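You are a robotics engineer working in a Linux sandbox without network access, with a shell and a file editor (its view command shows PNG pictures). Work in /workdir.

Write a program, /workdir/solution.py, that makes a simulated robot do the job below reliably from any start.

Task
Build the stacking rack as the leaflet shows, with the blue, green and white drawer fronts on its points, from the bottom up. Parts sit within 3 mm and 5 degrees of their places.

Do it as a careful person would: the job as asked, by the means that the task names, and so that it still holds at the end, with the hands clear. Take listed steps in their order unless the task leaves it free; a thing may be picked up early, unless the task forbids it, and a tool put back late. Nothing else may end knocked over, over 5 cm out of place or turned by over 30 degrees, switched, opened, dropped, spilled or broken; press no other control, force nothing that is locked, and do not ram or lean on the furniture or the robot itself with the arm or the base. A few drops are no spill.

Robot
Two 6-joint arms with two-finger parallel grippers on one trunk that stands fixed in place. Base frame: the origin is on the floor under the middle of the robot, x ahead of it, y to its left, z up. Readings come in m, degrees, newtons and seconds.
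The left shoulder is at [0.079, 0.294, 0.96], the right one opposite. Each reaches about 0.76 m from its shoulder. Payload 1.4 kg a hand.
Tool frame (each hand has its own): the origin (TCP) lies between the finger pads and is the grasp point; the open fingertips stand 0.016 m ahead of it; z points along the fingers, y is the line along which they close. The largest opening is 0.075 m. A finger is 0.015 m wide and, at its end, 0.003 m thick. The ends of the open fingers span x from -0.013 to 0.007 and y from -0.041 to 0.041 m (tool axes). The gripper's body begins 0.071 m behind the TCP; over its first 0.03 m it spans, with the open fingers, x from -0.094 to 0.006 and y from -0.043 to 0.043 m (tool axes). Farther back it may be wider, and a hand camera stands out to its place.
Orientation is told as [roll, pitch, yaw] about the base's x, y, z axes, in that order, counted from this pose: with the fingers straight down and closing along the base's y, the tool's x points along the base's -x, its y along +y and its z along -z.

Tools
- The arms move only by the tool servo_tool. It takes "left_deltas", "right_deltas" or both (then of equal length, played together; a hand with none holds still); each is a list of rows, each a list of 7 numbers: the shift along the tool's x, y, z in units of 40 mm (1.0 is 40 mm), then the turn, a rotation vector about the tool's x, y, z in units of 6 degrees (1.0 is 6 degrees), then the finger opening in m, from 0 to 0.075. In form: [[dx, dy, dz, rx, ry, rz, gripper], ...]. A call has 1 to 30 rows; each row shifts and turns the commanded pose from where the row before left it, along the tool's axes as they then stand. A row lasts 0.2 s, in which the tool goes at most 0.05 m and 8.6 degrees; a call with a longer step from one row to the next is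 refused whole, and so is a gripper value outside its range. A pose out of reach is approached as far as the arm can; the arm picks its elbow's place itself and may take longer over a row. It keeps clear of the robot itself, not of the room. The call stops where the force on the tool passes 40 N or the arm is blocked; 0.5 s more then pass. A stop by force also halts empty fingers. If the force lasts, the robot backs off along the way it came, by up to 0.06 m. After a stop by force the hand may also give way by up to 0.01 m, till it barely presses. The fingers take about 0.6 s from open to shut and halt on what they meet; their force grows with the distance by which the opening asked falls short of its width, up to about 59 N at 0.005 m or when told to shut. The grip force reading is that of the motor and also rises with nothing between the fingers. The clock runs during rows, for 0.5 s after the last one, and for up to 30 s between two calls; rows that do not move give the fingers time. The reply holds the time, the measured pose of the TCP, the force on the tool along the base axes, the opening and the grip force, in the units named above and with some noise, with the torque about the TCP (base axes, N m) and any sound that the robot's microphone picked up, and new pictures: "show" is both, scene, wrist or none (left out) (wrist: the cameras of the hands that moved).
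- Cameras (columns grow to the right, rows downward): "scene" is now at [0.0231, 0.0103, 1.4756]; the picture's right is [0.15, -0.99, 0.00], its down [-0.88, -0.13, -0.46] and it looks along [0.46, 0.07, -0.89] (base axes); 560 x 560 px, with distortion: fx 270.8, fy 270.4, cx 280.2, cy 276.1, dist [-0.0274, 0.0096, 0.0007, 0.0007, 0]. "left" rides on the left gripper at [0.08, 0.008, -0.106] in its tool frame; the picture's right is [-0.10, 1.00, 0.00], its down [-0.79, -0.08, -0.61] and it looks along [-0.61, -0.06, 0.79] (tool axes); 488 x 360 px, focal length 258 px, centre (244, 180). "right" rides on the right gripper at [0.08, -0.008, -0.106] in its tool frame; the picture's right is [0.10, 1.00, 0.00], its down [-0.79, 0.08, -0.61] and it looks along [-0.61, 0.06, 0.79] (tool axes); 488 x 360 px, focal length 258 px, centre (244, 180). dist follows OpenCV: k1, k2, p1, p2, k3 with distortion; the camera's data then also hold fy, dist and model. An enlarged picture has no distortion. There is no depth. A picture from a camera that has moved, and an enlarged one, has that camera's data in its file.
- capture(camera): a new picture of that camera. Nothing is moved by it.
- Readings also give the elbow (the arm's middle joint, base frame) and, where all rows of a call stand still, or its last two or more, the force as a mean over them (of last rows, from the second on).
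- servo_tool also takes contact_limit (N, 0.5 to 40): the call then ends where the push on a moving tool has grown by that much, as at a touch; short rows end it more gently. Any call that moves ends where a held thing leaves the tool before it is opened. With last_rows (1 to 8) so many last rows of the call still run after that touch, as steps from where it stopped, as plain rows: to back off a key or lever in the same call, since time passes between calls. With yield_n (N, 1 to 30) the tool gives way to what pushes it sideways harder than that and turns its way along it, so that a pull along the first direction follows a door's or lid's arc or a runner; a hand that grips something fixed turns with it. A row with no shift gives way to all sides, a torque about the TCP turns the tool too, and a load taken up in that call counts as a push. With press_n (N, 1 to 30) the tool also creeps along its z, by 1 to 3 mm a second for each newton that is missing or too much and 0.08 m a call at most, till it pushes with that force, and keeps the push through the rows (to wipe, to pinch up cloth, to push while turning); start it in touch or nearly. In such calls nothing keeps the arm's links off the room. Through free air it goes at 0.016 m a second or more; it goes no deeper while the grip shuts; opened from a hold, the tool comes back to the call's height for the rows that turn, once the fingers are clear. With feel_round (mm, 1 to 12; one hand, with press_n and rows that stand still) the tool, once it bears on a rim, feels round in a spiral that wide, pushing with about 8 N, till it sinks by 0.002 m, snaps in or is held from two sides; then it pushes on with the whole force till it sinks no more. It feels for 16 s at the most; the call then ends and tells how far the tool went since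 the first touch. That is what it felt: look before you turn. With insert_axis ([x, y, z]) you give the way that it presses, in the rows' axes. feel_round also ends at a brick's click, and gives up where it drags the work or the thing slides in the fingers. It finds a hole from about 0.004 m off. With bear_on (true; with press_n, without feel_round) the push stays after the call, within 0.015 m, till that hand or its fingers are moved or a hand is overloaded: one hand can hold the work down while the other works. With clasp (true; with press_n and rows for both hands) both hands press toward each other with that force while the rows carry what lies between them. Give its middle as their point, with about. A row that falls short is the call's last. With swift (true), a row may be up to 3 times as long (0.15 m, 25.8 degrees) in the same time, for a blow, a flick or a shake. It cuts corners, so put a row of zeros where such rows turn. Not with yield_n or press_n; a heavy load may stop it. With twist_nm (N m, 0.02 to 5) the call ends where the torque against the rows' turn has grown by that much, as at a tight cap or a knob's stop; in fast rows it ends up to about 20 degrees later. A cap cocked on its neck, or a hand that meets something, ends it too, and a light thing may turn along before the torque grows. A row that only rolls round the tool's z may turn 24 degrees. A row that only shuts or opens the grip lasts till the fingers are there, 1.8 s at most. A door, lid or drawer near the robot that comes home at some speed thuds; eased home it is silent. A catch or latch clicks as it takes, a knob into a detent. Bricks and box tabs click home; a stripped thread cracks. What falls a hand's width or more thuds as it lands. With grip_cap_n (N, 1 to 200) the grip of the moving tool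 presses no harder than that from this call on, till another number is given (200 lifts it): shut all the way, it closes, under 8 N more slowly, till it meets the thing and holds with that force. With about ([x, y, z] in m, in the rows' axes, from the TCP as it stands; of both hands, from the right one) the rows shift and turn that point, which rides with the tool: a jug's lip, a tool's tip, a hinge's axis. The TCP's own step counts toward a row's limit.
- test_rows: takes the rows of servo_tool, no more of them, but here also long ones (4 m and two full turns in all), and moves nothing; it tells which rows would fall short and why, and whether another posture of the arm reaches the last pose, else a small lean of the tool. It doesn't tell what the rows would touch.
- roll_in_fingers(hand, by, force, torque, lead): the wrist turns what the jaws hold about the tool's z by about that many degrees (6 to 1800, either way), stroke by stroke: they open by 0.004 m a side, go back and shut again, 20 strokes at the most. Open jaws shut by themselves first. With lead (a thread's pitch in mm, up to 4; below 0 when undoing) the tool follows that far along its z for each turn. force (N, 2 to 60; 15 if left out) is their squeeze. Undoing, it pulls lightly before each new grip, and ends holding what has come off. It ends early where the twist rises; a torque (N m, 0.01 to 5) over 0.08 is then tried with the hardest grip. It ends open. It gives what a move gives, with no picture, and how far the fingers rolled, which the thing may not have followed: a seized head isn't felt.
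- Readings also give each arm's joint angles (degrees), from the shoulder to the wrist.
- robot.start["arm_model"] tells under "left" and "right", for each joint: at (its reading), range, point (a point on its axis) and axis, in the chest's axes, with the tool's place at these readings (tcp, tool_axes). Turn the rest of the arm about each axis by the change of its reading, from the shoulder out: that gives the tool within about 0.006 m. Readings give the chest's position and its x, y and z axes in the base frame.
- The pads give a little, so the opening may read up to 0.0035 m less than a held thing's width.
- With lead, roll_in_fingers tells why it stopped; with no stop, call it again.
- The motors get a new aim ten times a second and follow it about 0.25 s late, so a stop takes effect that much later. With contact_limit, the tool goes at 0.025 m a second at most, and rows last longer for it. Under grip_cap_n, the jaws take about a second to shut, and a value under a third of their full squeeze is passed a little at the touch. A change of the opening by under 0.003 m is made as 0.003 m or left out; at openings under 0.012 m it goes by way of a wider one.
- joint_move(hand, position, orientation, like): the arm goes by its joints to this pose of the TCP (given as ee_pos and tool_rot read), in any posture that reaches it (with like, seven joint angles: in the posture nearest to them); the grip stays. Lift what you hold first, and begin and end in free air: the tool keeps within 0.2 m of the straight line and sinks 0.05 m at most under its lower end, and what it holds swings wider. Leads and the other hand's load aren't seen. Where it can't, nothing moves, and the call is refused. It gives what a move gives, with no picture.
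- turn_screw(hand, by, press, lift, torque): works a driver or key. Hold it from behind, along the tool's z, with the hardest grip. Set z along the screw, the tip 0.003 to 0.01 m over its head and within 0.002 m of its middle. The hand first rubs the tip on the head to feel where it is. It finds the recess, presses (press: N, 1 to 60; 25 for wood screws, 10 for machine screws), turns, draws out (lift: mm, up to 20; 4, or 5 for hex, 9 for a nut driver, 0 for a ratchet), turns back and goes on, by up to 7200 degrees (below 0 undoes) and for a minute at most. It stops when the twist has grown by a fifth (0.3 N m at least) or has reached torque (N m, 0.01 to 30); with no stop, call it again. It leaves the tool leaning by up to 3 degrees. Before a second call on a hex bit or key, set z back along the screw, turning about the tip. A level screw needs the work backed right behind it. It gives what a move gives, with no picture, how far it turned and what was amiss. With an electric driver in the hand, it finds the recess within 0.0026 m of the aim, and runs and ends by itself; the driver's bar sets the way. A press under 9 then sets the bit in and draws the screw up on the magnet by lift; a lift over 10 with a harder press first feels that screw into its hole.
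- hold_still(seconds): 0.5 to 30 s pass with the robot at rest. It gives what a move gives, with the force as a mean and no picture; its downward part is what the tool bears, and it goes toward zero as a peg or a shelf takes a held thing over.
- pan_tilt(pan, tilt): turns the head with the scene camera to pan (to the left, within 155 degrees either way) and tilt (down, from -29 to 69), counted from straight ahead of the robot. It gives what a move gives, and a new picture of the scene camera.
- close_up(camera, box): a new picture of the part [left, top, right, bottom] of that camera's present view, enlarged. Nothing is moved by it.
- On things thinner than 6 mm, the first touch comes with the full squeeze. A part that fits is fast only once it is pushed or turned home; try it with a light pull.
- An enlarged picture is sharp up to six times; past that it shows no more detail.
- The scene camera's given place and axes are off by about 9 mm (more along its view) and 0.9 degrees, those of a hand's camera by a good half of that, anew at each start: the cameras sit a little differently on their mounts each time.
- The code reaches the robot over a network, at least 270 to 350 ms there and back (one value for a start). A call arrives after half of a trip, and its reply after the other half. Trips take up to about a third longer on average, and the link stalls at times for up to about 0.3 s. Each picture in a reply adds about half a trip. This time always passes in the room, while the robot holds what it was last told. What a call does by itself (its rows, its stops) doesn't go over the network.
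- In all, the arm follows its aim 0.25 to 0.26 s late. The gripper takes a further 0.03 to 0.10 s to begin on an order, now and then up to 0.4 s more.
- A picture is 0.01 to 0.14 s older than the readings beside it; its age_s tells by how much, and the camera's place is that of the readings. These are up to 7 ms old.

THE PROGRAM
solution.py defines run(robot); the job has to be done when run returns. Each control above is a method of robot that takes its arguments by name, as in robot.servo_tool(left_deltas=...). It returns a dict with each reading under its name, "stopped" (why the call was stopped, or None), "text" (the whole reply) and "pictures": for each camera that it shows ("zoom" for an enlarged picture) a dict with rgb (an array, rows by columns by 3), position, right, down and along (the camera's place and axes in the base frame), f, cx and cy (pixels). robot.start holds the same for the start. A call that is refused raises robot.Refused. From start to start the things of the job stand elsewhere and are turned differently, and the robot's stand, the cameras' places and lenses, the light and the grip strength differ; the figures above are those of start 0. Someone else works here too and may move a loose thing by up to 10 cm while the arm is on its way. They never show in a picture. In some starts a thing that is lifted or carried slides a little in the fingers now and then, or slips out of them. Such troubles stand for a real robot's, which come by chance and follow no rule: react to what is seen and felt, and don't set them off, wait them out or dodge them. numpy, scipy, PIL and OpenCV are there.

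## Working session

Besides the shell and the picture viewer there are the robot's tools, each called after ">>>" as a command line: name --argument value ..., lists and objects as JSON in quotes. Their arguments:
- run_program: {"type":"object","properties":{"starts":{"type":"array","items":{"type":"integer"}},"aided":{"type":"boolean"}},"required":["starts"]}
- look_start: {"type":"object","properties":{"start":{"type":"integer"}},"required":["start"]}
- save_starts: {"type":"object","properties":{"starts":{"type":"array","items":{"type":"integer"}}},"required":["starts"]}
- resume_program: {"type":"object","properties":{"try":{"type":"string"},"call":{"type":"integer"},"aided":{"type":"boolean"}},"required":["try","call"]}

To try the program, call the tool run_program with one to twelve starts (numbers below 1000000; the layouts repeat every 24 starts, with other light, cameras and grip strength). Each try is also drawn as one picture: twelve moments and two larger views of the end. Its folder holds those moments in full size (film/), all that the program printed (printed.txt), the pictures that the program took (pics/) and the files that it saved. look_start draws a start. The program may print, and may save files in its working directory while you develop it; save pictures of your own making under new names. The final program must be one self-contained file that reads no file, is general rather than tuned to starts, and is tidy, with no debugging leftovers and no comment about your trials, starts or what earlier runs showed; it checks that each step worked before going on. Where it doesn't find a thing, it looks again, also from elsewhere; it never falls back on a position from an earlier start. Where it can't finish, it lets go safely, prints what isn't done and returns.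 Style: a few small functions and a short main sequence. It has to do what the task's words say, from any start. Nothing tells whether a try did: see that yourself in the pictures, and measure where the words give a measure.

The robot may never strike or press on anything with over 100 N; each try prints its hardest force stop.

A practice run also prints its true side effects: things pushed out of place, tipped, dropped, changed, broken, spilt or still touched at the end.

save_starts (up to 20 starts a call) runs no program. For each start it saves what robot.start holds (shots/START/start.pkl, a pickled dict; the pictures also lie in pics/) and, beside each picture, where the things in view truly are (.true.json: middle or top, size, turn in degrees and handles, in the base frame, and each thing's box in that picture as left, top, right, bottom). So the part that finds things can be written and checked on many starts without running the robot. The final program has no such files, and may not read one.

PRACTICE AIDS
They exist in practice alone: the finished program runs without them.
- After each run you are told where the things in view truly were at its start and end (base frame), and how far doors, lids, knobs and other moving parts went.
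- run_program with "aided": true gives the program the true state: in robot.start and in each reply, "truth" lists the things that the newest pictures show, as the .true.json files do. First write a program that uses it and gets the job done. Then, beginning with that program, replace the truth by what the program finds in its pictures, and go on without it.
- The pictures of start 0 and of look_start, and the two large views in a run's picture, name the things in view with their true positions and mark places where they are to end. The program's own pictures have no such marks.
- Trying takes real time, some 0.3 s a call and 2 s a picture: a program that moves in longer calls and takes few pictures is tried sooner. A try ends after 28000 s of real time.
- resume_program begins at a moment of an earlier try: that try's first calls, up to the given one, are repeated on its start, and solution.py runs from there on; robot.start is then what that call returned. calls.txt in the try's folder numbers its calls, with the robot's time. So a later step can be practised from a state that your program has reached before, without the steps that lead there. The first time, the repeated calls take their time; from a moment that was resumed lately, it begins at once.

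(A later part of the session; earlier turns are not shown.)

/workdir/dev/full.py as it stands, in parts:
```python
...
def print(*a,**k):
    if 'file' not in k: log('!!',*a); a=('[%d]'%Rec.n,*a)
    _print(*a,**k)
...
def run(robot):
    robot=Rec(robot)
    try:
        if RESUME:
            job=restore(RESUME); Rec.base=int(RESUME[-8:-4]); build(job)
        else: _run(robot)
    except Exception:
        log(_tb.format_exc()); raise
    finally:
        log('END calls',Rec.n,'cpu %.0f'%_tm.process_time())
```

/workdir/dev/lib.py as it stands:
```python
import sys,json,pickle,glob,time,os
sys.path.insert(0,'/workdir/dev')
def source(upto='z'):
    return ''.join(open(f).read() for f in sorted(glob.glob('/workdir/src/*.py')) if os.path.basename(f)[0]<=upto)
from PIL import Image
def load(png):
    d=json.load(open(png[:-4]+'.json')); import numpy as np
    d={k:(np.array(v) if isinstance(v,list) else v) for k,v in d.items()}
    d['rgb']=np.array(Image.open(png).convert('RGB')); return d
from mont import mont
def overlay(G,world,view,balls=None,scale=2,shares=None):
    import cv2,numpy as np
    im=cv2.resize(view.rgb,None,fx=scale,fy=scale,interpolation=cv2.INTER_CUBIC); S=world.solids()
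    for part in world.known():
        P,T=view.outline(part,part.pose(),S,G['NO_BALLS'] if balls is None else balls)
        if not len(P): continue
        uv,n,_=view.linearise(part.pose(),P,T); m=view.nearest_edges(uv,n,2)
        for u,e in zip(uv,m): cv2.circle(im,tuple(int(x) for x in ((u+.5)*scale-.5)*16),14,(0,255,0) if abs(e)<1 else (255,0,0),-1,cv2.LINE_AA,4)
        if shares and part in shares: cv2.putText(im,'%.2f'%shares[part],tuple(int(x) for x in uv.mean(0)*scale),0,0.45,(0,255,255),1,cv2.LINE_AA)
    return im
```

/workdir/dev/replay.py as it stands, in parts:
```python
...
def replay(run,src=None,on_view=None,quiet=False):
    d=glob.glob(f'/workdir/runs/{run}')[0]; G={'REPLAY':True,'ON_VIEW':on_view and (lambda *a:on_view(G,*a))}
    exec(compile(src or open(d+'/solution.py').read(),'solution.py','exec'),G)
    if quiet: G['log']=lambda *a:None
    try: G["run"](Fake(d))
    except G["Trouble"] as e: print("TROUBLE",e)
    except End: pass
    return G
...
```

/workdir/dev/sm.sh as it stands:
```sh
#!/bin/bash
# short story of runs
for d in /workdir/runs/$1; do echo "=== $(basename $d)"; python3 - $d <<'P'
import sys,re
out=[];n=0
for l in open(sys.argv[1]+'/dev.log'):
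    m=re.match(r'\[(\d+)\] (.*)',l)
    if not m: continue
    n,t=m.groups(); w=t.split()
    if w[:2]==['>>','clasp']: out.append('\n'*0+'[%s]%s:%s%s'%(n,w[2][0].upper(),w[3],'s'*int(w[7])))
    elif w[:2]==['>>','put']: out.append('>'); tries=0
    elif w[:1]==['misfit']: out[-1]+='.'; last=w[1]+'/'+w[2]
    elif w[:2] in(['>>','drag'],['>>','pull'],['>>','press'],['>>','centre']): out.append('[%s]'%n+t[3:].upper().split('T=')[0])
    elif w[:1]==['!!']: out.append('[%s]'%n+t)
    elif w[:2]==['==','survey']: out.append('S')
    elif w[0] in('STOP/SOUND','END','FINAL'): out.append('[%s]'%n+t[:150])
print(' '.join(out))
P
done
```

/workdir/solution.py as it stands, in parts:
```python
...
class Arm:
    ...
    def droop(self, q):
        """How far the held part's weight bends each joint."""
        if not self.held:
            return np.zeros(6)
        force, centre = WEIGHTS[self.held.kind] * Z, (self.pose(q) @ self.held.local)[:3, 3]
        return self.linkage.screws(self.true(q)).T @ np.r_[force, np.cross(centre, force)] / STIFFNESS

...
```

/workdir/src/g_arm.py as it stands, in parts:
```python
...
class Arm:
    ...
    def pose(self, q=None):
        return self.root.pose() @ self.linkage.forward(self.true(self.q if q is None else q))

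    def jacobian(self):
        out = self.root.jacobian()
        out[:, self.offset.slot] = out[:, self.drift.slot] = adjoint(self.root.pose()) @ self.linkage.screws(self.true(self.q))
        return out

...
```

>>> run_program --starts '[107,97,101,106]' --aided true

```text
start 107: the program ran to its end; ended at 1121 s after 370 calls; force stops 0; side effects: none; picture: runs/017_start107/film.png
truly, at the start (base frame, m): rack base middle [0.494, 0.189, 0.764], turned 119.0 degrees; pointed rail middle [0.273, -0.015, 0.751], turned -171.0 degrees; pointed rail middle [0.334, -0.06, 0.751], turned 0.0 degrees; blue slab front middle [0.425, 0.543, 0.761], turned -88.0 degrees; rack post middle [0.266, -0.181, 0.785], turned -59.0 degrees; rack post middle [0.377, -0.084, 0.785], turned -83.0 degrees; rack post middle [0.441, -0.101, 0.785], turned -119.0 degrees; rack post middle [0.454, -0.211, 0.785], turned -110.0 degrees; pointed rail middle [0.576, -0.077, 0.751], turned 64.0 degrees; pointed rail middle [0.44, -0.364, 0.751], turned 117.0 degrees; green slab front middle [0.558, 0.475, 0.761], turned -81.0 degrees; rack post middle [0.266, -0.124, 0.785], turned -91.0 degrees; rack post middle [0.358, -0.257, 0.785], turned -68.0 degrees; rack post middle [0.538, -0.19, 0.785], turned -74.0 degrees; rack post middle [0.512, -0.247, 0.785], turned -62.0 degrees; pointed rail middle [0.662, -0.22, 0.751], turned -23.0 degrees
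truly, at the end (base frame, m): rack base middle [0.494, 0.189, 0.764], turned 119.0 degrees; pointed rail middle [0.535, 0.115, 0.771], turned -61.0 degrees; pointed rail middle [0.535, 0.115, 0.845], turned 119.0 degrees; blue slab front middle [0.493, 0.189, 0.803], turned -61.0 degrees; rack post middle [0.51, 0.295, 0.817], turned 45.0 degrees; rack post middle [0.397, 0.234, 0.817], turned 180.0 degrees; rack post middle [0.51, 0.295, 0.891], turned -22.0 degrees; pointed rail middle [0.453, 0.264, 0.771], turned 119.0 degrees; pointed rail middle [0.454, 0.265, 0.845], turned 118.0 degrees; green slab front middle [0.493, 0.19, 0.877], turned -62.0 degrees; rack post middle [0.479, 0.084, 0.817], turned -122.0 degrees; rack post middle [0.591, 0.146, 0.891], turned 19.0 degrees; rack post middle [0.479, 0.084, 0.891], turned -92.0 degrees; rack post middle [0.397, 0.234, 0.891], turned 38.0 degrees; pointed rail middle [0.535, 0.115, 0.919], turned -61.0 degrees; pointed rail middle [0.454, 0.265, 0.919], turned -61.0 degrees
[305] the tie does not go home
[341] the tie does not go home

start 97: the program crashed; ended at 466 s after 189 calls; force stops 0; side effects: dry rail is still touched; dry base does not stay where it was left; picture: runs/017_start97/film.png
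truly, at the start (base frame, m): rack base middle [0.511, 0.203, 0.764], turned -97.0 degrees; pointed rail middle [0.293, -0.057, 0.751], turned 139.0 degrees; pointed rail middle [0.404, -0.068, 0.751], turned -3.0 degrees; blue slab front middle [0.429, 0.494, 0.761], turned -91.0 degrees; rack post middle [0.303, -0.165, 0.785], turned -85.0 degrees; rack post middle [0.386, -0.187, 0.785], turned -84.0 degrees; rack post middle [0.559, -0.199, 0.785], turned -91.0 degrees; rack post middle [0.475, -0.213, 0.785], turned -57.0 degrees; pointed rail middle [0.522, -0.346, 0.751], turned 36.0 degrees; pointed rail middle [0.473, -0.036, 0.751], turned -2.0 degrees; green slab front middle [0.579, 0.534, 0.761], turned -91.0 degrees; rack post middle [0.259, -0.22, 0.785], turned -106.0 degrees; rack post middle [0.314, -0.286, 0.785], turned -72.0 degrees; rack post middle [0.373, -0.289, 0.785], turned -110.0 degrees; rack post middle [0.4, -0.242, 0.785], turned -75.0 degrees; pointed rail middle [0.531, -0.071, 0.751], turned 175.0 degrees
truly, at the end (base frame, m): rack base middle [0.398, 0.213, 0.766], turned -77.0 degrees; pointed rail middle [0.293, -0.057, 0.751], turned 139.0 degrees; pointed rail middle [0.417, 0.133, 0.797], turned 101.0 degrees; blue slab front middle [0.429, 0.494, 0.761], turned -91.0 degrees; rack post middle [0.303, -0.165, 0.785], turned -85.0 degrees; rack post middle [0.386, -0.187, 0.785], turned -84.0 degrees; rack post middle [0.559, -0.199, 0.785], turned -91.0 degrees; rack post middle [0.475, -0.213, 0.785], turned -57.0 degrees; pointed rail middle [0.522, -0.346, 0.751], turned 36.0 degrees; pointed rail middle [0.473, -0.036, 0.751], turned -2.0 degrees; green slab front middle [0.579, 0.534, 0.761], turned -91.0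 degrees; rack post middle [0.259, -0.22, 0.785], turned -106.0 degrees; rack post middle [0.314, -0.286, 0.785], turned -72.0 degrees; rack post middle [0.373, -0.289, 0.785], turned -110.0 degrees; rack post middle [0.4, -0.242, 0.785], turned -75.0 degrees; pointed rail middle [0.531, -0.071, 0.751], turned 175.0 degrees
[41] the tie does not go home
[58] the tie does not go home
[75] the tie does not go home
[93] the tie does not go home
[110] the tie does not go home
[124] the base is not where it was expected
[189] the rail does not go home
Traceback (most recent call last):
  File "solution.py", line 1739, in run
    else: _run(robot)
          ~~~~^^^^^^^
  File "solution.py", line 1643, in run
    build(job)
    ~~~~~^^^^^
  File "solution.py", line 1652, in build
    job.repeat(job.fit, group)
    ~~~~~~~~~~^^^^^^^^^^^^^^^^
  File "solution.py", line 1628, in repeat
    if move(*arguments):
       ~~~~^^^^^^^^^^^^
  File "solution.py", line 1728, in g
    snapshot(self); t=_tm.process_time(); log('==',name,'done',sum(bool(s.part) for s in self.steps)); return f(self,*a,**k)
                                                                                                              ~^^^^^^^^^^^^^
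  File "solution.py", line 1571, in fit
    self.mount(hold.arm, step)
    ~~~~~~~~~~^^^^^^^^^^^^^^^^
  File "solution.py", line 1577, in mount
    seat = put(arm, base, step.seat, 1.4 * MM, step.depth, step.drop, step.gape)
  File "solution.py", line 1709, in g
    log('>>',name,text(*a,**k),'t=%.0f'%Rec.me.last.get('time',0) if hasattr(Rec.me,'_r') and 'last' in vars(Rec.me) else ''); return f(*a,**k)
                                                                                                                                      ~^^^^^^^^
  File "solution.py", line 1237, in put
    raise Trouble(f'the {part.name} does not go home')
<run_path>.Trouble: the rail does not go home

start 101: the program crashed; ended at 858 s after 301 calls; force stops 0; side effects: dry tie is still touched; picture: runs/017_start101/film.png
truly, at the start (base frame, m): rack base middle [0.502, 0.299, 0.764], turned -92.0 degrees; pointed rail middle [0.316, 0.012, 0.751], turned 18.0 degrees; pointed rail middle [0.398, 0.024, 0.751], turned -4.0 degrees; blue slab front middle [0.493, 0.664, 0.761], turned -102.0 degrees; rack post middle [0.349, -0.108, 0.785], turned -88.0 degrees; rack post middle [0.481, -0.046, 0.785], turned -100.0 degrees; rack post middle [0.43, -0.092, 0.785], turned -75.0 degrees; rack post middle [0.549, -0.1, 0.785], turned -105.0 degrees; pointed rail middle [0.549, 0.082, 0.751], turned 29.0 degrees; pointed rail middle [0.352, -0.157, 0.751], turned 84.0 degrees; green slab front middle [0.642, 0.654, 0.761], turned -85.0 degrees; rack post middle [0.411, -0.208, 0.785], turned -87.0 degrees; rack post middle [0.487, -0.208, 0.785], turned -86.0 degrees; rack post middle [0.494, -0.118, 0.785], turned -58.0 degrees; rack post middle [0.573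, -0.148, 0.785], turned -115.0 degrees; pointed rail middle [0.761, 0.082, 0.751], turned -65.0 degrees
truly, at the end (base frame, m): rack base middle [0.466, 0.361, 0.764], turned -127.0 degrees; pointed rail middle [0.415, 0.293, 0.771], turned 53.0 degrees; pointed rail middle [0.517, 0.429, 0.771], turned 53.0 degrees; blue slab front middle [0.463, 0.361, 0.803], turned -127.0 degrees; rack post middle [0.569, 0.391, 0.817], turned -78.0 degrees; rack post middle [0.466, 0.255, 0.817], turned -103.0 degrees; rack post middle [0.466, 0.467, 0.817], turned 78.0 degrees; rack post middle [0.467, 0.467, 0.891], turned 27.0 degrees; pointed rail middle [0.517, 0.429, 0.845], turned 53.0 degrees; pointed rail middle [0.415, 0.293, 0.845], turned 53.0 degrees; green slab front middle [0.467, 0.361, 0.877], turned -126.0 degrees; rack post middle [0.569, 0.39, 0.891], turned -69.0 degrees; rack post middle [0.467, 0.255, 0.891], turned -74.0 degrees; rack post middle [0.364, 0.332, 0.891], turned 14.0 degrees; pointed rail middle [0.761, 0.082, 0.751], turned -65.0 degrees; pointed rail middle [0.751, 0.236, 0.751], turned -30.0 degrees
[88] the left arm was stopped: stopped in row 9 (left hand): the held thing left the tool; the commanded pose is now the measured one
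Traceback (most recent call last):
  File "solution.py", line 1739, in run
    else: _run(robot)
          ~~~~^^^^^^^
  File "solution.py", line 1643, in run
    build(job)
    ~~~~~^^^^^
  File "solution.py", line 1652, in build
    job.repeat(job.fit, group)
    ~~~~~~~~~~^^^^^^^^^^^^^^^^
  File "solution.py", line 1628, in repeat
    if move(*arguments):
       ~~~~^^^^^^^^^^^^
  File "solution.py", line 1728, in g
    snapshot(self); t=_tm.process_time(); log('==',name,'done',sum(bool(s.part) for s in self.steps)); return f(self,*a,**k)
                                                                                                              ~^^^^^^^^^^^^^
  File "solution.py", line 1563, in fit
    return self.rake(min(stock, key=lambda part: min(norm(part.pose()[:2, 3] - arm.linkage.hub[:2]) for arm in self.arms)))
           ~~~~~~~~~^^^^^^^^^^^^^^^^^^^^^^^^^^^^^^^^^^^^^^^^^^^^^^^^^^^^^^^^^^^^^^^^^^^^^^^^^^^^^^^^^^^^^^^^^^^^^^^^^^^^^^^
  File "solution.py", line 1515, in rake
    pull(hold.arm, rail, point, heading, way)
    ~~~~^^^^^^^^^^^^^^^^^^^^^^^^^^^^^^^^^^^^^
  File "solution.py", line 1709, in g
    log('>>',name,text(*a,**k),'t=%.0f'%Rec.me.last.get('time',0) if hasattr(Rec.me,'_r') and 'last' in vars(Rec.me) else ''); return f(*a,**k)
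                  ~~~~^^^^^^^^
  File "solution.py", line 1714, in <lambda>
    _say('pull',lambda arm,rail,p,h,way:'%s %.3f %s'%(tag(rail),p,way))
                                        ~~~~~~~~~~~~^~~~~~~~~~~~~~~~~~
TypeError: only length-1 arrays can be converted to Python scalars

start 106: the program crashed; ended at 987 s after 349 calls; force stops 0; side effects: dry tie is still touched; picture: runs/017_start106/film.png
truly, at the start (base frame, m): rack base middle [0.508, 0.174, 0.764], turned -85.0 degrees; pointed rail middle [0.307, -0.048, 0.751], turned 179.0 degrees; pointed rail middle [0.484, -0.426, 0.751], turned -102.0 degrees; blue slab front middle [0.477, 0.497, 0.761], turned -87.0 degrees; rack post middle [0.322, -0.236, 0.785], turned -106.0 degrees; rack post middle [0.393, -0.145, 0.785], turned -54.0 degrees; rack post middle [0.57, -0.193, 0.785], turned -92.0 degrees; rack post middle [0.491, -0.236, 0.785], turned -102.0 degrees; pointed rail middle [0.442, -0.11, 0.751], turned 0.0 degrees; pointed rail middle [0.777, -0.149, 0.751], turned -158.0 degrees; green slab front middle [0.595, 0.493, 0.761], turned -90.0 degrees; rack post middle [0.324, -0.293, 0.785], turned -84.0 degrees; rack post middle [0.517, -0.189, 0.785], turned -73.0 degrees; rack post middle [0.436, -0.268, 0.785], turned -88.0 degrees; rack post middle [0.628, -0.205, 0.785], turned -103.0 degrees; pointed rail middle [0.534, -0.057, 0.751], turned -150.0 degrees
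truly, at the end (base frame, m): rack base middle [0.461, 0.161, 0.764], turned -63.0 degrees; pointed rail middle [0.423, 0.237, 0.845], turned -63.0 degrees; blue slab front middle [0.46, 0.16, 0.803], turned -63.0 degrees; rack post middle [0.48, 0.266, 0.817], turned -19.0 degrees; rack post middle [0.443, 0.056, 0.891], turned -66.0 degrees; rack post middle [0.366, 0.208, 0.817], turned -126.0 degrees; pointed rail middle [0.499, 0.084, 0.845], turned -63.0 degrees; pointed rail middle [0.777, -0.149, 0.751], turned -158.0 degrees; green slab front middle [0.461, 0.161, 0.877], turned -63.0 degrees; rack post middle [0.48, 0.266, 0.891], turned 14.0 degrees; rack post middle [0.557, 0.113, 0.891], turned -91.0 degrees; rack post middle [0.442, 0.056, 0.817], turned -17.0 degrees; rack post middle [0.366, 0.209, 0.891], turned -61.0 degrees; pointed rail middle [0.423, 0.237, 0.771], turned -63.0 degrees; pointed rail middle [0.709, 0.128, 0.751], turned -40.0 degrees; white slab front middle [0.354, 0.466, 0.761], turned -90.0 degrees
[42] the tie does not go home
[59] the tie does not go home
[76] the tie does not go home
[93] the tie does not go home
[110] the tie does not go home
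Traceback (most recent call last):
  File "solution.py", line 1739, in run
    else: _run(robot)
          ~~~~^^^^^^^
  File "solution.py", line 1643, in run
    build(job)
    ~~~~~^^^^^
  File "solution.py", line 1652, in build
    job.repeat(job.fit, group)
    ~~~~~~~~~~^^^^^^^^^^^^^^^^
  File "solution.py", line 1628, in repeat
    if move(*arguments):
       ~~~~^^^^^^^^^^^^
  File "solution.py", line 1728, in g
    snapshot(self); t=_tm.process_time(); log('==',name,'done',sum(bool(s.part) for s in self.steps)); return f(self,*a,**k)
                                                                                                              ~^^^^^^^^^^^^^
  File "solution.py", line 1563, in fit
    return self.rake(min(stock, key=lambda part: min(norm(part.pose()[:2, 3] - arm.linkage.hub[:2]) for arm in self.arms)))
           ~~~~~~~~~^^^^^^^^^^^^^^^^^^^^^^^^^^^^^^^^^^^^^^^^^^^^^^^^^^^^^^^^^^^^^^^^^^^^^^^^^^^^^^^^^^^^^^^^^^^^^^^^^^^^^^^
  File "solution.py", line 1515, in rake
    pull(hold.arm, rail, point, heading, way)
    ~~~~^^^^^^^^^^^^^^^^^^^^^^^^^^^^^^^^^^^^^
  File "solution.py", line 1709, in g
    log('>>',name,text(*a,**k),'t=%.0f'%Rec.me.last.get('time',0) if hasattr(Rec.me,'_r') and 'last' in vars(Rec.me) else ''); return f(*a,**k)
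                  ~~~~^^^^^^^^
  File "solution.py", line 1714, in <lambda>
    _say('pull',lambda arm,rail,p,h,way:'%s %.3f %s'%(tag(rail),p,way))
                                        ~~~~~~~~~~~~^~~~~~~~~~~~~~~~~~
TypeError: only length-1 arrays can be converted to Python scalars
```

```bash
cd /workdir/dev; sed -i "s/'%s %.3f %s'%(tag(rail),p,way)/'%s %s %s'%(tag(rail),p,way)/; s/log(_tb.format_exc()); raise/log(_tb.format_exc()); print('CRASH',_tb.format_exc()[-200:])/" full.py; ./sm.sh '017*'; sed -n '/^\[2[0-9]\] >> put/,/^\[42\]/p' ../runs/017_start106/dev.log | cut -c1-170 | head -32
```

```text
=== 017_start101
S [20]L:ti4 >.. [30]DRAG [-0.03  0.07 -0.  ] -35  [30]L:ba0 S [62]L:ra10 >.... S [81]L:ra11 [87]STOP/SOUND stopped in row 9 (left hand): the held thing left the tool; the commanded pose is now the measured one [] [88]!! the left arm was stopped: stopped in row 9 (left hand): the held thing left the tool; the commanded pose is now the measured one S [96]L:ra11 >... [107]L:bl1 >.... [119]L:po15 >... [129]L:po16 >.... [140]L:po12 >... [151]L:po13 >.... [162]L:ra6 >.... [175]L:ra8 >.... [188]L:gr2 >..... [202]CENTRE [-4.17 -1.31  0.92]  [211]CENTRE [-1.87  0.03  0.11]  [219]CENTRE [-2.28 -0.12  0.44]  [228]CENTRE [-2.09 -0.24  0.17]  [235]CENTRE [-1.62 -0.33  0.12]  [242]L:po17 >...... [256]L:po19 >..... [269]L:po18 >..... [282]L:po14 >.... [295]L:ti4 [301]END calls 301 cpu 49
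=== 017_start106
S [20]L:ti4 >........... [42]!! the tie does not go home >.......... [59]!! the tie does not go home >.......... [76]!! the tie does not go home >.......... [93]!! the tie does not go home >.......... [110]!! the tie does not go home >... [117]DRAG [-0.05 -0.01 -0.  ] 19  [117]L:ba0 S [151]L:ra11 >.... [164]L:ra7 >.... [175]L:bl1 >.... [188]L:po17 >.... [203]R:po12 >... [215]L:po14 >... [228]R:po16 >......... [245]R:ra10 >.... [256]R:ra6 >.... [271]L:gr2 >.... [287]R:po13 >... [297]R:po19 >..... [312]L:po15 >.... [326]R:po18 >........ [343]R:ti5 [349]END calls 349 cpu 58
=== 017_start107
S [20]L:ra11 >..... [34]L:ra7 >... [44]L:bl1 >.... [59]L:po13 >.... [70]L:po18 >..... [83]L:po12 >... [94]L:po19 >... [104]L:ra10 >.... [117]R:ra6 >.... [131]L:gr2 >... [143]CENTRE [3.18 0.21 1.67]  [151]CENTRE [ 2.93 -0.36  0.06]  [159]L:po15 >... [172]R:po17 >...... [188]L:po14 >..... [204]R:po16 >..... [217]R:ra8 >..... [230]R:ra9 >....... [248]L:wh3 >.... [260]L:ti5 >....... [275]L:ti4 >.................. [305]!! the tie does not go home >.. [311]L:ti4 >.................. [341]!! the tie does not go home >.... [349]L:ti4 >.... [361]CENTRE [ 3.43  1.8  -0.56]  [370]END calls 370 cpu 48
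=== 017_start97
S [20]L:ti4 >.......... [41]!! the tie does not go home >.......... [58]!! the tie does not go home >.......... [75]!! the tie does not go home >........... [93]!! the tie does not go home >.......... [110]!! the tie does not go home >....... [123]DRAG [-0.09 -0.03 -0.  ] 31  [123]L:ba0 [124]!! the base is not where it was expected S [132]DRAG [-0.06 -0.02  0.  ] 17  [132]L:ba0 S [165]L:ra11 >............ [189]!! the rail does not go home [189]END calls 189 cpu 29
[25] >> put ti4 [0.43 0.67 0.74] t=83
[26]   see cam3.8mm/0.85 bl1:0.89 gr2:0.87 wh3:0.73 *ti4:0.91 inhand [-0.4  0.   0.  -0.   0.  -0.1]
[27]   see cam1.3mm/0.14 bl1:0.88 wh3:0.77 gr2:0.99 *ti4:0.91 inhand [-0.1 -0.   0.  -0.  -0.  -0. ]
[27]   misfit 1.1 7.0
[28]   see cam0.6mm/0.04 bl1:0.90 wh3:0.78 gr2:0.98 *ti4:0.91 inhand [-0. -0.  0. -0.  0. -0.]
[28]   misfit 3.2 4.1
[29]   see cam0.3mm/0.08 bl1:0.90 wh3:0.78 gr2:0.97 *ti4:0.91 inhand [-0. -0.  0. -0.  0.  0.]
[30]   see cam0.2mm/0.02 bl1:0.91 wh3:0.77 gr2:0.96 *ti4:0.91 inhand [-0.  0. -0. -0.  0. -0.]
[30]   misfit 1.0 4.4
[31]   see cam0.9mm/0.18 bl1:0.87 wh3:0.81 gr2:0.95 *ti4:0.90 inhand [-0.1 -0.   0.  -0.   0.2 -0. ]
[31]   misfit 2.8 4.1
[32]   see cam0.7mm/0.12 bl1:0.88 wh3:0.77 gr2:0.93 *ti4:0.91 inhand [ 0.  0.  0. -0.  0. -0.]
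[33]   see cam0.7mm/0.05 bl1:0.88 wh3:0.63 gr2:0.98 *ti4:0.90 inhand [-0. -0.  0. -0. -0. -0.]
[33]   misfit 1.9 10.9
[34]   see cam0.3mm/0.07 bl1:0.89 wh3:0.71 gr2:0.96 *ti4:0.91 inhand [-0.  0.  0. -0.  0. -0.]
[34]   misfit 1.8 5.3
[35]   see cam0.4mm/0.08 bl1:0.91 wh3:0.79 gr2:0.97 *ti4:0.90 inhand [-0.1  0.   0.2 -0.   0.4 -0. ]
[35]   misfit 3.7 4.1
[36]   see cam0.4mm/0.12 bl1:0.90 wh3:0.72 gr2:0.94 *ti4:0.90 inhand [ 0.   0.  -0.  -0.   0.1 -0. ]
[37]   see cam0.3mm/0.05 bl1:0.88 wh3:0.79 gr2:0.99 *ti4:0.90 inhand [ 0. -0. -0.  0.  0.  0.]
[37]   misfit 2.0 8.7
[38]   see cam0.5mm/0.13 bl1:0.90 wh3:0.80 gr2:0.95 *ti4:0.89 inhand [-0.1 -0.   0.2  0.   0.5  0. ]
[38]   misfit 2.4 4.1
[39]   see cam0.3mm/0.07 bl1:0.90 wh3:0.78 gr2:0.91 *ti4:0.90 inhand [ 0.   0.  -0.   0.   0.1  0. ]
[40]   see cam0.4mm/0.08 bl1:0.91 wh3:0.75 gr2:0.94 *ti4:0.90 inhand [-0.  -0.   0.   0.   0.1  0. ]
[40]   misfit 1.9 5.1
[41]   see cam0.6mm/0.09 bl1:0.91 wh3:0.75 gr2:0.95 *ti4:0.89 inhand [-0.1 -0.   0.2  0.   0.3 -0. ]
[41]   misfit 3.8 4.7
[42]   see cam0.4mm/0.05 bl1:0.93 wh3:0.79 gr2:0.97 *ti4:0.89 inhand [ 0.1  0.  -0.   0.   0.1 -0. ]
```

```bash
cd /workdir/dev; cat > an1.py <<'E'
from replay import *
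U=np.array([.001]*3+[np.pi/180]*3); run,name,a,b=sys.argv[1],sys.argv[2],int(sys.argv[3]),int(sys.argv[4])
def on_view(G,w,view,balls,out):
    n=G['Rec'].n
    if n<a: return
    p=[p for p in w.parts if p.name.startswith(name)][0]; T=G['invert'](w.base.pose())@p.pose()
    J=G['adjoint'](G['invert'](p.pose()))@(p.jacobian()-w.base.jacobian()); sd=np.sqrt(np.diag(J@w.belief.cov@J.T))/U
    t={o['name'].split()[0 if 'front' in o['name'] else -1]:o for o in G['Rec'].me.truth}; s=''
    if name in t and 'base' in t: s='true %s'%((np.array(t[name]['centre'])-t['base']['centre'])@w.base.pose()[:3,:3]*1000+[0,0,3]).round(1)
    print(n,(T[:3,3]*1000).round(1),sd[:3].round(1),s,' '.join('%s:%.2f'%(G['tag'](p),v) for p,v in out.items()))
os.environ['UPTO']=str(b)
replay(run,None,on_view,True)
E
python3 an1.py 017_start101 blue 113 120| cut -c1-200;  python3 an1.py 017_start101 green 194 222| cut -c1-200; SC=1.2 COLS=3 SHOW="116 118 119 199 201 202" python3 replay.py 017_start101
```

```text
[88] the left arm was stopped: stopped in row 9 (left hand): the held thing left the tool; the commanded pose is now the measured one
113 [ 6.   0.6 79.8] [0.8 0.4 0.4] true [ 4.   3.2 80. ] ra7:0.91 gr2:0.58 ra10:0.87 ba0:0.77 bl1:0.80
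114 [-1.2 -0.7 46.9] [0.7 0.3 0.4] true [-3.4  1.3 48. ] gr2:0.70 ba0:0.64 ra7:0.84 ra10:0.91 bl1:0.84
115 [ 0.3 -0.6 47.8] [0.6 0.3 0.4] true [-1.8  2.5 49. ] gr2:0.70 ba0:0.85 ra7:0.87 ra10:0.94 bl1:0.85
116 [ 0.7 -0.6 40. ] [0.5 0.3 0.3] true [-2.6  1.9 42. ] gr2:0.75 ba0:0.86 ra7:0.84 ra10:0.93 bl1:0.86
118 [-0.5  0.  40.1] [0.5 0.4 0.5] true [-1.8  2.5 42. ] gr2:0.73 ba0:0.63 ra7:0.87 ra10:0.81 bl1:0.90
119 [-0.9  0.7 39.9] [0.4 0.3 0.4] true [-1.8  2.5 42. ] gr2:0.70 ba0:0.82 ra7:0.95 ra10:0.90 ra6:0.92 ra11:0.92 bl1:0.90
120 [-0.9  0.7 39.9] [0.4 0.3 0.4] true [-1.8  2.5 42. ] ra8:0.92 po12:0.93 po16:0.87 po17:0.87 po19:0.87 po13:0.85 po14:0.86 po18:0.96 po15:0.80
[88] the left arm was stopped: stopped in row 9 (left hand): the held thing left the tool; the commanded pose is now the measured one
194 [337.4  30.1  29.9] [1.6 1.3 1.7] true [336.   35.3  27.2] gr2:0.75
195 [  0.7   5.  148.5] [1.5 0.5 0.3] true [  1.9   4.3 148. ] ra6:0.82 ra7:0.82 ra8:0.64 bl1:0.99 po15:0.94 po16:0.93 gr2:0.95
196 [  0.4  -2.3 122.5] [1.3 0.4 0.2] true [  1.7  -2.2 122. ] ra6:0.86 bl1:0.85 po16:0.84 po15:0.90 ra7:0.47 gr2:0.94
197 [ -0.4   1.8 120.6] [1.2 0.4 0.2] true [  1.5   1.4 120. ] bl1:0.87 ra6:0.87 po16:0.88 po15:0.88 gr2:0.97
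198 [ -0.7   0.  123.1] [1.1 0.4 0.2] true [  1.3   0.  123. ] ra6:0.87 bl1:0.86 ra7:0.63 po16:0.84 po15:0.92 gr2:0.94
199 [  0.9  -1.  116.9] [1.  0.4 0.2] true [  2.5  -1.6 116. ] bl1:0.84 ra6:0.85 po16:0.85 po15:0.92 ra7:0.80 gr2:0.91
201 [  0.2   0.2 116. ] [0.8 0.8 1.2] true [  2.5  -1.6 116. ] gr2:0.85
202 [  3.6  -2.5 115.1] [0.5 0.3 0.4] true [  2.5  -1.6 116. ] ra6:0.88 po16:0.89 po12:0.88 po15:0.77 gr2:0.91
203 [  2.8  -2.1 115.9] [0.3 0.2 0.2] true [  2.5  -1.6 116. ] ra7:0.93 ti4:0.89 po13:0.89 ra8:0.93 ti5:0.90 po15:0.84 gr2:0.85
204 [  2.8  -1.9 116.1] [0.2 0.2 0.2] true [  2.5  -1.6 116. ] ra7:0.93 po13:0.95 ti5:0.86 ti4:0.94 ra8:0.94 bl1:0.90 po15:0.85 ra11:0.90 gr2:0.71
205 [  2.7  -1.9 116.1] [0.2 0.1 0.2] true [  2.5  -1.6 116. ] ra7:0.92 po13:0.93 ti5:0.85 ti4:0.92 ra8:0.95 bl1:0.90 po15:0.86 ra11:0.79 gr2:0.72
210 [  1.5  -1.1 116.1] [0.3 0.2 0.2] true [  1.1  -1.4 116. ] ra7:0.93 po13:0.87 ti4:0.94 ra8:0.96 ti5:0.81 po15:0.68 gr2:0.84
211 [  1.1  -1.5 115.9] [0.3 0.2 0.3] true [  1.1  -1.4 116. ] po16:0.91 ra6:0.91 po12:0.64 po15:0.86 gr2:0.86
212 [  1.4  -2.  115.5] [0.3 0.1 0.2] true [  1.1  -1.4 116. ] wh3:0.93 ti5:0.92 ra6:0.94 po15:0.88 po16:0.82 ra10:0.85 ba0:0.91 gr2:0.95
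213 [  1.4  -2.  115.7] [0.2 0.1 0.1] true [  1.1  -1.4 116. ] wh3:0.91 ti5:0.91 po15:0.93 ra6:0.93 ra10:0.90 po13:0.76 ba0:0.88 po16:0.70 bl1:0.78 gr2:0.88
214 [  1.3  -2.1 115.8] [0.2 0.1 0.1] true [  1.1  -1.4 116. ] wh3:0.91 po15:0.95 ti5:0.90 ra6:0.95 ra10:0.88 po13:0.74 ba0:0.87 po16:0.74 bl1:0.69 gr2:0.89
218 [  1.2  -2.3 115.8] [0.3 0.2 0.1] true [  1.1  -1.4 116. ] wh3:0.93 ti5:0.92 po15:0.87 ra6:0.95 ra10:0.89 po16:0.76 ba0:0.95 bl1:0.75 gr2:0.96
219 [  1.5  -1.7 115.6] [0.3 0.2 0.3] true [  1.1  -1.4 116. ] po16:0.93 ra6:0.93 po12:0.91 po15:0.88 gr2:0.87
220 [  1.2  -1.3 115.8] [0.2 0.2 0.2] true [  1.1  -1.4 116. ] ra7:0.93 ti5:0.87 ti4:0.88 po13:0.89 ra8:0.93 po15:0.63 ra11:0.87 po12:0.79 ba0:0.88 ra6:0.73 gr2:0.89
221 [  1.1  -1.3 115.9] [0.2 0.1 0.1] true [  1.1  -1.4 116. ] ra7:0.92 ti5:0.84 po13:0.89 ra8:0.91 ti4:0.91 po15:0.66 ba0:0.96 ra11:0.86 po12:0.72 gr2:0.89
222 [  1.1  -1.3 115.9] [0.2 0.1 0.1] true [  1.1  -1.4 116. ] ra7:0.92 ti5:0.82 po13:0.86 ra8:0.94 ti4:0.92 po15:0.69 ba0:0.95 ra11:0.86 po12:0.71 gr2:0.88
[88] the left arm was stopped: stopped in row 9 (left hand): the held thing left the tool; the commanded pose is now the measured one
```

View /workdir/v/a.png

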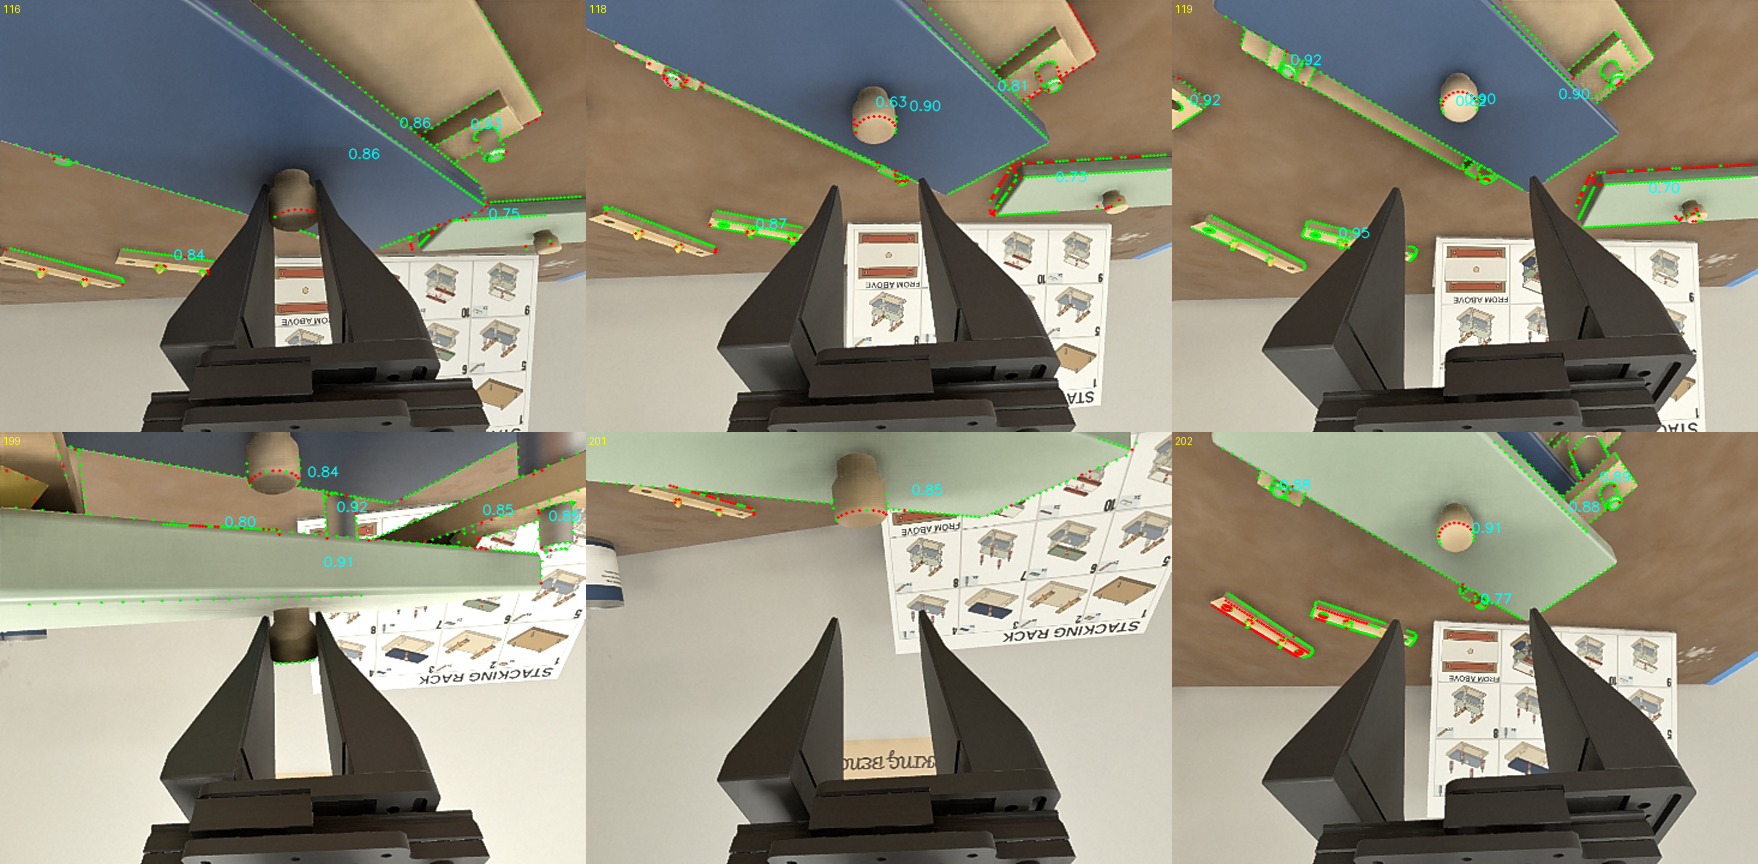

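```bash
cd /workdir/dev; cat ../runs/*/pics/000_left.json | python3 -c "
import sys,re; s=sys.stdin.read(); print(s.count('\"f\"'),s.count('dist'),sorted(set(re.findall(r'\"f\": *([0-9.]+)',s)))[:5],set(re.findall(r'\"cx\": *([0-9.]+)',s)))"
cat > an4.py <<'E'
from replay import *
rows=[]
def on_view(G,w,view,balls,out):
    a=view.camera.parent
    if a is None: return
    n=G['Rec'].n; sd=np.sqrt(np.diag(w.belief.cov)[a.drift.slot])
    rows.append((run,n,a.side,a.held.kind if a.held else '',a.q.copy(),a.offset.value+a.drift.value,a.droop(a.q),len(out),G['to_step'](a.camera.local)))
for run in sys.argv[1:]:
    src=open(f'/workdir/runs/{run}/solution.py').read()
    replay(run,src,on_view,True)
pickle.dump(rows,open('/tmp/rows_%s.pkl'%sys.argv[1],'wb'))
E
(python3 an4.py 017_start101 016_start97 >/dev/null & python3 an4.py 017_start107 017_start106 > /dev/null; wait)
cat > an5.py <<'E'
import pickle,glob,numpy as np
np.set_printoptions(precision=2,suppress=True,linewidth=200)
rows=sum((pickle.load(open(f,'rb')) for f in glob.glob('/tmp/rows_*.pkl')),[]); D=np.pi/180
for key in sorted({(r[0],r[2]) for r in rows}):
    R=[r for r in rows if (r[0],r[2])==key and r[7]>=3 and r[1]>25]
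    if len(R)<40: continue
    q=np.array([r[4] for r in R]); e=np.array([r[5] for r in R])/D; d=np.array([r[6] for r in R])/D
    a1=q[:,1]; a2=a1+q[:,2]-14*D; a3=a1+q[:,2]+q[:,3]
    print(key,len(R),'mean',e.mean(0),'sd',e.std(0))
    for j,cols in ((1,[np.sin(a1),np.sin(a2),d[:,1]]),(2,[np.sin(a2),np.sin(a3),d[:,2]]),(3,[np.sin(a3),np.cos(q[:,5]),d[:,3]]),(4,[np.sin(q[:,4]),np.sin(q[:,5]),d[:,4]])):
        A=np.c_[np.ones(len(R)),np.array(cols).T]; c=np.linalg.lstsq(A,e[:,j],rcond=None)[0]; print('   j',j,c,'res %.2f'%(e[:,j]-A@c).std(),'droop max %.2f'%np.abs(d[:,j]).max())
E
python3 an5.py
```

```text
45 0 ['257.9'] {'244.0'}Traceback (most recent call last):
  File "/workdir/dev/an4.py", line 10, in <module>
    replay(run,src,on_view,True)
    ~~~~~~^^^^^^^^^^^^^^^^^^^^^^
  File "/workdir/dev/replay.py", line 32, in replay
    try: G["run"](Fake(d))
         ~~~~~~~~^^^^^^^^^
  File "solution.py", line 1739, in run
    else: _run(robot)
          ~~~~^^^^^^^
  File "solution.py", line 1643, in run
    build(job)
    ~~~~~^^^^^
  File "solution.py", line 1652, in build
    job.repeat(job.fit, group)
    ~~~~~~~~~~^^^^^^^^^^^^^^^^
  File "solution.py", line 1628, in repeat
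    if move(*arguments):
       ~~~~^^^^^^^^^^^^
  File "solution.py", line 1728, in g
    snapshot(self); t=_tm.process_time(); log('==',name,'done',sum(bool(s.part) for s in self.steps)); return f(self,*a,**k)
                                                                                                              ~^^^^^^^^^^^^^
  File "solution.py", line 1563, in fit
    return self.rake(min(stock, key=lambda part: min(norm(part.pose()[:2, 3] - arm.linkage.hub[:2]) for arm in self.arms)))
           ~~~~~~~~~^^^^^^^^^^^^^^^^^^^^^^^^^^^^^^^^^^^^^^^^^^^^^^^^^^^^^^^^^^^^^^^^^^^^^^^^^^^^^^^^^^^^^^^^^^^^^^^^^^^^^^^
  File "solution.py", line 1515, in rake
    pull(hold.arm, rail, point, heading, way)
    ~~~~^^^^^^^^^^^^^^^^^^^^^^^^^^^^^^^^^^^^^
  File "solution.py", line 1709, in g
    log('>>',name,text(*a,**k),'t=%.0f'%Rec.me.last.get('time',0) if hasattr(Rec.me,'_r') and 'last' in vars(Rec.me) else ''); return f(*a,**k)
                  ~~~~^^^^^^^^
  File "solution.py", line 1714, in <lambda>
    _say('pull',lambda arm,rail,p,h,way:'%s %.3f %s'%(tag(rail),p,way))
                                        ~~~~~~~~~~~~^~~~~~~~~~~~~~~~~~
TypeError: only length-1 arrays can be converted to Python scalars
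Traceback (most recent call last):
  File "/workdir/dev/an4.py", line 10, in <module>
    replay(run,src,on_view,True)
    ~~~~~~^^^^^^^^^^^^^^^^^^^^^^
  File "/workdir/dev/replay.py", line 32, in replay
    try: G["run"](Fake(d))
         ~~~~~~~~^^^^^^^^^
  File "solution.py", line 1739, in run
    else: _run(robot)
          ~~~~^^^^^^^
  File "solution.py", line 1643, in run
    build(job)
    ~~~~~^^^^^
  File "solution.py", line 1652, in build
    job.repeat(job.fit, group)
    ~~~~~~~~~~^^^^^^^^^^^^^^^^
  File "solution.py", line 1628, in repeat
    if move(*arguments):
       ~~~~^^^^^^^^^^^^
  File "solution.py", line 1728, in g
    snapshot(self); t=_tm.process_time(); log('==',name,'done',sum(bool(s.part) for s in self.steps)); return f(self,*a,**k)
                                                                                                              ~^^^^^^^^^^^^^
  File "solution.py", line 1563, in fit
    return self.rake(min(stock, key=lambda part: min(norm(part.pose()[:2, 3] - arm.linkage.hub[:2]) for arm in self.arms)))
           ~~~~~~~~~^^^^^^^^^^^^^^^^^^^^^^^^^^^^^^^^^^^^^^^^^^^^^^^^^^^^^^^^^^^^^^^^^^^^^^^^^^^^^^^^^^^^^^^^^^^^^^^^^^^^^^^
  File "solution.py", line 1515, in rake
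    pull(hold.arm, rail, point, heading, way)
    ~~~~^^^^^^^^^^^^^^^^^^^^^^^^^^^^^^^^^^^^^
  File "solution.py", line 1709, in g
    log('>>',name,text(*a,**k),'t=%.0f'%Rec.me.last.get('time',0) if hasattr(Rec.me,'_r') and 'last' in vars(Rec.me) else ''); return f(*a,**k)
                  ~~~~^^^^^^^^
  File "solution.py", line 1714, in <lambda>
    _say('pull',lambda arm,rail,p,h,way:'%s %.3f %s'%(tag(rail),p,way))
                                        ~~~~~~~~~~~~^~~~~~~~~~~~~~~~~~
TypeError: only length-1 arrays can be converted to Python scalars
```

```bash
cd /workdir/dev; sed -i 's/    except G\["Trouble"\] as e: print("TROUBLE",e)/    except Exception as e: print("TROUBLE",repr(e))/' replay.py
(python3 an4.py 017_start101 016_start97 >/dev/null & python3 an4.py 017_start107 017_start106 > /dev/null; wait); python3 an5.py
```

```text
('016_start97', 'left') 225 mean [ 0.33  0.52 -0.03  2.66 -2.35 -1.21] sd [0.18 0.24 0.16 0.17 0.28 0.18]
   j 1 [0.24 0.23 0.15 0.03] res 0.24 droop max 0.79
   j 2 [-0.05 -0.06  0.18  0.01] res 0.16 droop max 0.57
   j 3 [ 2.61  0.48 -0.25 -0.14] res 0.16 droop max 0.95
   j 4 [-2.39 -0.29  0.27  0.61] res 0.26 droop max 0.29
('017_start101', 'left') 143 mean [ 0.33 -0.04  0.37 -2.94  0.84 -2.04] sd [0.13 0.27 0.2  0.22 0.2  0.26]
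   j 1 [-1.29 -0.4   1.59  0.07] res 0.24 droop max 0.76
   j 2 [0.33 0.01 0.17 0.08] res 0.20 droop max 0.71
   j 3 [-2.89 -0.01 -0.1  -0.08] res 0.22 droop max 2.53
   j 4 [ 0.83 -0.07  0.04  0.23] res 0.19 droop max 0.40
('017_start106', 'left') 140 mean [-1.47  0.21 -0.55 -1.53 -0.07 -0.76] sd [0.16 0.22 0.2  0.28 0.19 0.15]
   j 1 [-0.4  -0.56  1.1  -0.  ] res 0.20 droop max 0.83
   j 2 [-0.07 -0.5  -0.01 -0.01] res 0.19 droop max 0.52
   j 3 [-1.71 -0.91  0.39 -0.18] res 0.23 droop max 0.47
   j 4 [-0.21 -0.91  0.44 -0.11] res 0.15 droop max 0.44
('017_start106', 'right') 66 mean [-1.18  0.26  0.22  4.7   1.91 -2.02] sd [0.12 0.22 0.24 0.29 0.18 0.32]
   j 1 [ 0.06  1.03 -0.63 -0.39] res 0.16 droop max 0.26
   j 2 [-1.06  0.89  0.66 -0.92] res 0.19 droop max 0.16
   j 3 [ 4.16  1.42 -0.26  0.2 ] res 0.24 droop max 0.46
   j 4 [ 1.91  0.05  0.14 -0.67] res 0.17 droop max 0.15
('017_start107', 'left') 180 mean [-0.21  0.89 -0.48  1.81 -0.32 -3.67] sd [0.13 0.19 0.16 0.44 0.31 0.33]
   j 1 [0.41 0.01 0.5  0.04] res 0.19 droop max 0.79
   j 2 [ 0.12 -0.75  0.42 -0.1 ] res 0.14 droop max 0.50
   j 3 [ 1.83 -1.16  0.47  0.92] res 0.39 droop max 0.49
   j 4 [-0.48 -1.51  0.78  0.08] res 0.26 droop max 0.16
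('017_start107', 'right') 47 mean [ 0.02  0.94 -0.09  2.29  0.49  0.31] sd [0.1  0.18 0.16 0.21 0.19 0.29]
   j 1 [-0.16  0.28  0.89 -0.39] res 0.11 droop max 0.26
   j 2 [-0.56 -0.2   0.99  0.15] res 0.12 droop max 0.16
   j 3 [ 2.01 -1.14  1.06 -0.48] res 0.17 droop max 0.45
   j 4 [ 0.54 -0.6   0.78 -1.73] res 0.16 droop max 0.15
```

```bash
cd /workdir/dev; sed -n '/^\[15[0-9]\]/,/^\[189\]/p' ../runs/017_start97/dev.log | cut -c1-150 | head -50; SC=1.2 COLS=3 SHOW="124 171 173 174 176 188" python3 replay.py 017_start97 >/dev/null
```

```text
[158] == survey done 0
[165]   see cam0.3mm/0.01 ba0:0.49 bl1:0.89 gr2:0.85 ra6:0.89 ra7:0.92 ti4:0.89 ti5:0.88 ra11:0.92 ra8:0.90 ra9:0.88 wh3:0.76 ra10:0.90 po19:0.82 po12
[165] == move_base done 0
[165] == fit done 0
[165] >> clasp left ra11 cost 0.2 skew 0 pitch 18 at [ 0.4  -0.06  0.74] grip [-1.  0. 20.] t=0
[167]   see cam1.5mm/0.64 ra6:0.86 ra9:0.92 ra7:0.94 po12:0.76 po17:0.83 po19:0.85 ra8:0.92 po13:0.83 po18:0.79 po16:0.61 po14:0.88 ra10:0.49 *ra11:0.
[168]   see cam1.3mm/0.20 ra7:0.88 ra9:0.90 ra6:0.76 po12:0.77 po17:0.94 po19:0.71 po13:0.91 po14:0.93 ra8:0.71 po16:0.42 *ra11:0.91
[171]   see cam0.5mm/0.15 ra7:0.86 ra9:0.91 ra6:0.82 po17:0.86 po13:0.77 po12:0.65 po16:0.74 ra8:0.80 po14:0.96 po19:0.36 ra10:0.72 po18:0.33 *ra11:0.
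[171] >> put ra11 [0.4  0.14 0.76] t=411
[172]   see cam0.7mm/0.50 ra6:0.82 ra7:0.88 ba0:0.65 ra8:0.86 *ra11:0.88 inhand [-0.1  0.   0.1  0.   0.  -0.1]
[173]   see cam0.9mm/0.11 ra6:0.88 ra7:0.89 ba0:0.58 ra8:0.74 *ra11:0.89 inhand [-0.  -0.1  0.  -0.1  0.  -0. ]
[173]   misfit 1.7 35.1
[174]   see cam0.5mm/0.16 ra6:0.87 ra7:0.90 ba0:0.57 ra8:0.62 *ra11:0.88 inhand [-0.1 -0.   0.  -0.   0.   0. ]
[174]   misfit 1.0 33.8
[175]   see cam0.9mm/0.28 ra6:0.89 ra7:0.88 ba0:0.49 ra8:0.53 *ra11:0.89 inhand [-0. -0.  0.  0. -0.  0.]
[175]   misfit 2.5 27.7
[176]   see cam0.8mm/0.28 ra6:0.89 ra7:0.89 ba0:0.56 ra8:0.75 *ra11:0.90 inhand [-0.  -0.   0.1 -0.  -0.  -0. ]
[177]   see cam0.2mm/0.12 ra6:0.87 ra7:0.89 ba0:0.62 ra8:0.60 *ra11:0.89 inhand [ 0.  0. -0.  0. -0. -0.]
[177]   misfit 1.2 34.8
[178]   see cam1.0mm/0.25 ra6:0.89 ra7:0.87 ba0:0.47 ra8:0.60 *ra11:0.89 inhand [ 0.  -0.   0.1 -0.  -0.1  0. ]
[178]   misfit 3.2 27.6
[179]   see cam1.1mm/0.25 ra6:0.88 ra7:0.90 ba0:0.58 ra8:0.65 *ra11:0.88 inhand [ 0.1 -0.   0.  -0.  -0.1 -0. ]
[180]   see cam0.3mm/0.09 ra6:0.88 ra7:0.89 ba0:0.62 ra8:0.75 *ra11:0.88 inhand [-0. -0. -0.  0. -0.  0.]
[180]   misfit 0.8 34.8
[181]   see cam1.2mm/0.36 ra6:0.89 ra7:0.88 ba0:0.45 ra8:0.66 *ra11:0.89 inhand [-0.1 -0.   0.1 -0.  -0.1 -0. ]
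[181]   misfit 2.4 27.4
[182]   see cam1.3mm/0.35 ra6:0.91 ra7:0.90 ba0:0.59 ra8:0.70 *ra11:0.89 inhand [ 0.  0. -0. -0. -0. -0.]
[183]   see cam0.4mm/0.14 ra6:0.88 ra7:0.88 ba0:0.60 ra8:0.68 *ra11:0.89 inhand [ 0.  0. -0. -0. -0. -0.]
[183]   misfit 1.4 34.8
[184]   see cam0.0mm/0.04 ra6:0.87 ra7:0.90 ba0:0.63 ra8:0.75 *ra11:0.89 inhand [-0. -0. -0. -0.  0. -0.]
[184]   misfit 0.3 33.6
[185]   see cam1.1mm/0.25 ra6:0.87 ra7:0.88 ba0:0.45 ra8:0.65 *ra11:0.90 inhand [ 0.  -0.   0.1 -0.  -0.1  0. ]
[185]   misfit 2.4 27.4
[186]   see cam1.1mm/0.30 ra6:0.90 ra7:0.89 ba0:0.61 ra8:0.69 *ra11:0.89 inhand [ 0. -0.  0. -0. -0. -0.]
[187]   see cam0.4mm/0.04 ra6:0.89 ra7:0.89 ba0:0.65 ra8:0.82 *ra11:0.88 inhand [ 0. -0. -0. -0. -0. -0.]
[187]   misfit 0.7 34.8
[188]   see cam1.4mm/0.24 ra6:0.88 ra7:0.88 ba0:0.49 ra8:0.67 *ra11:0.89 inhand [-0.  -0.   0.   0.  -0.3 -0. ]
[188]   misfit 3.1 27.7
[189]   see cam1.3mm/0.36 ra6:0.87 ra7:0.89 ba0:0.33 ra8:0.76 *ra11:0.87 inhand [ 1.  -0.   1.1 -0.  -5.5  0. ]
```

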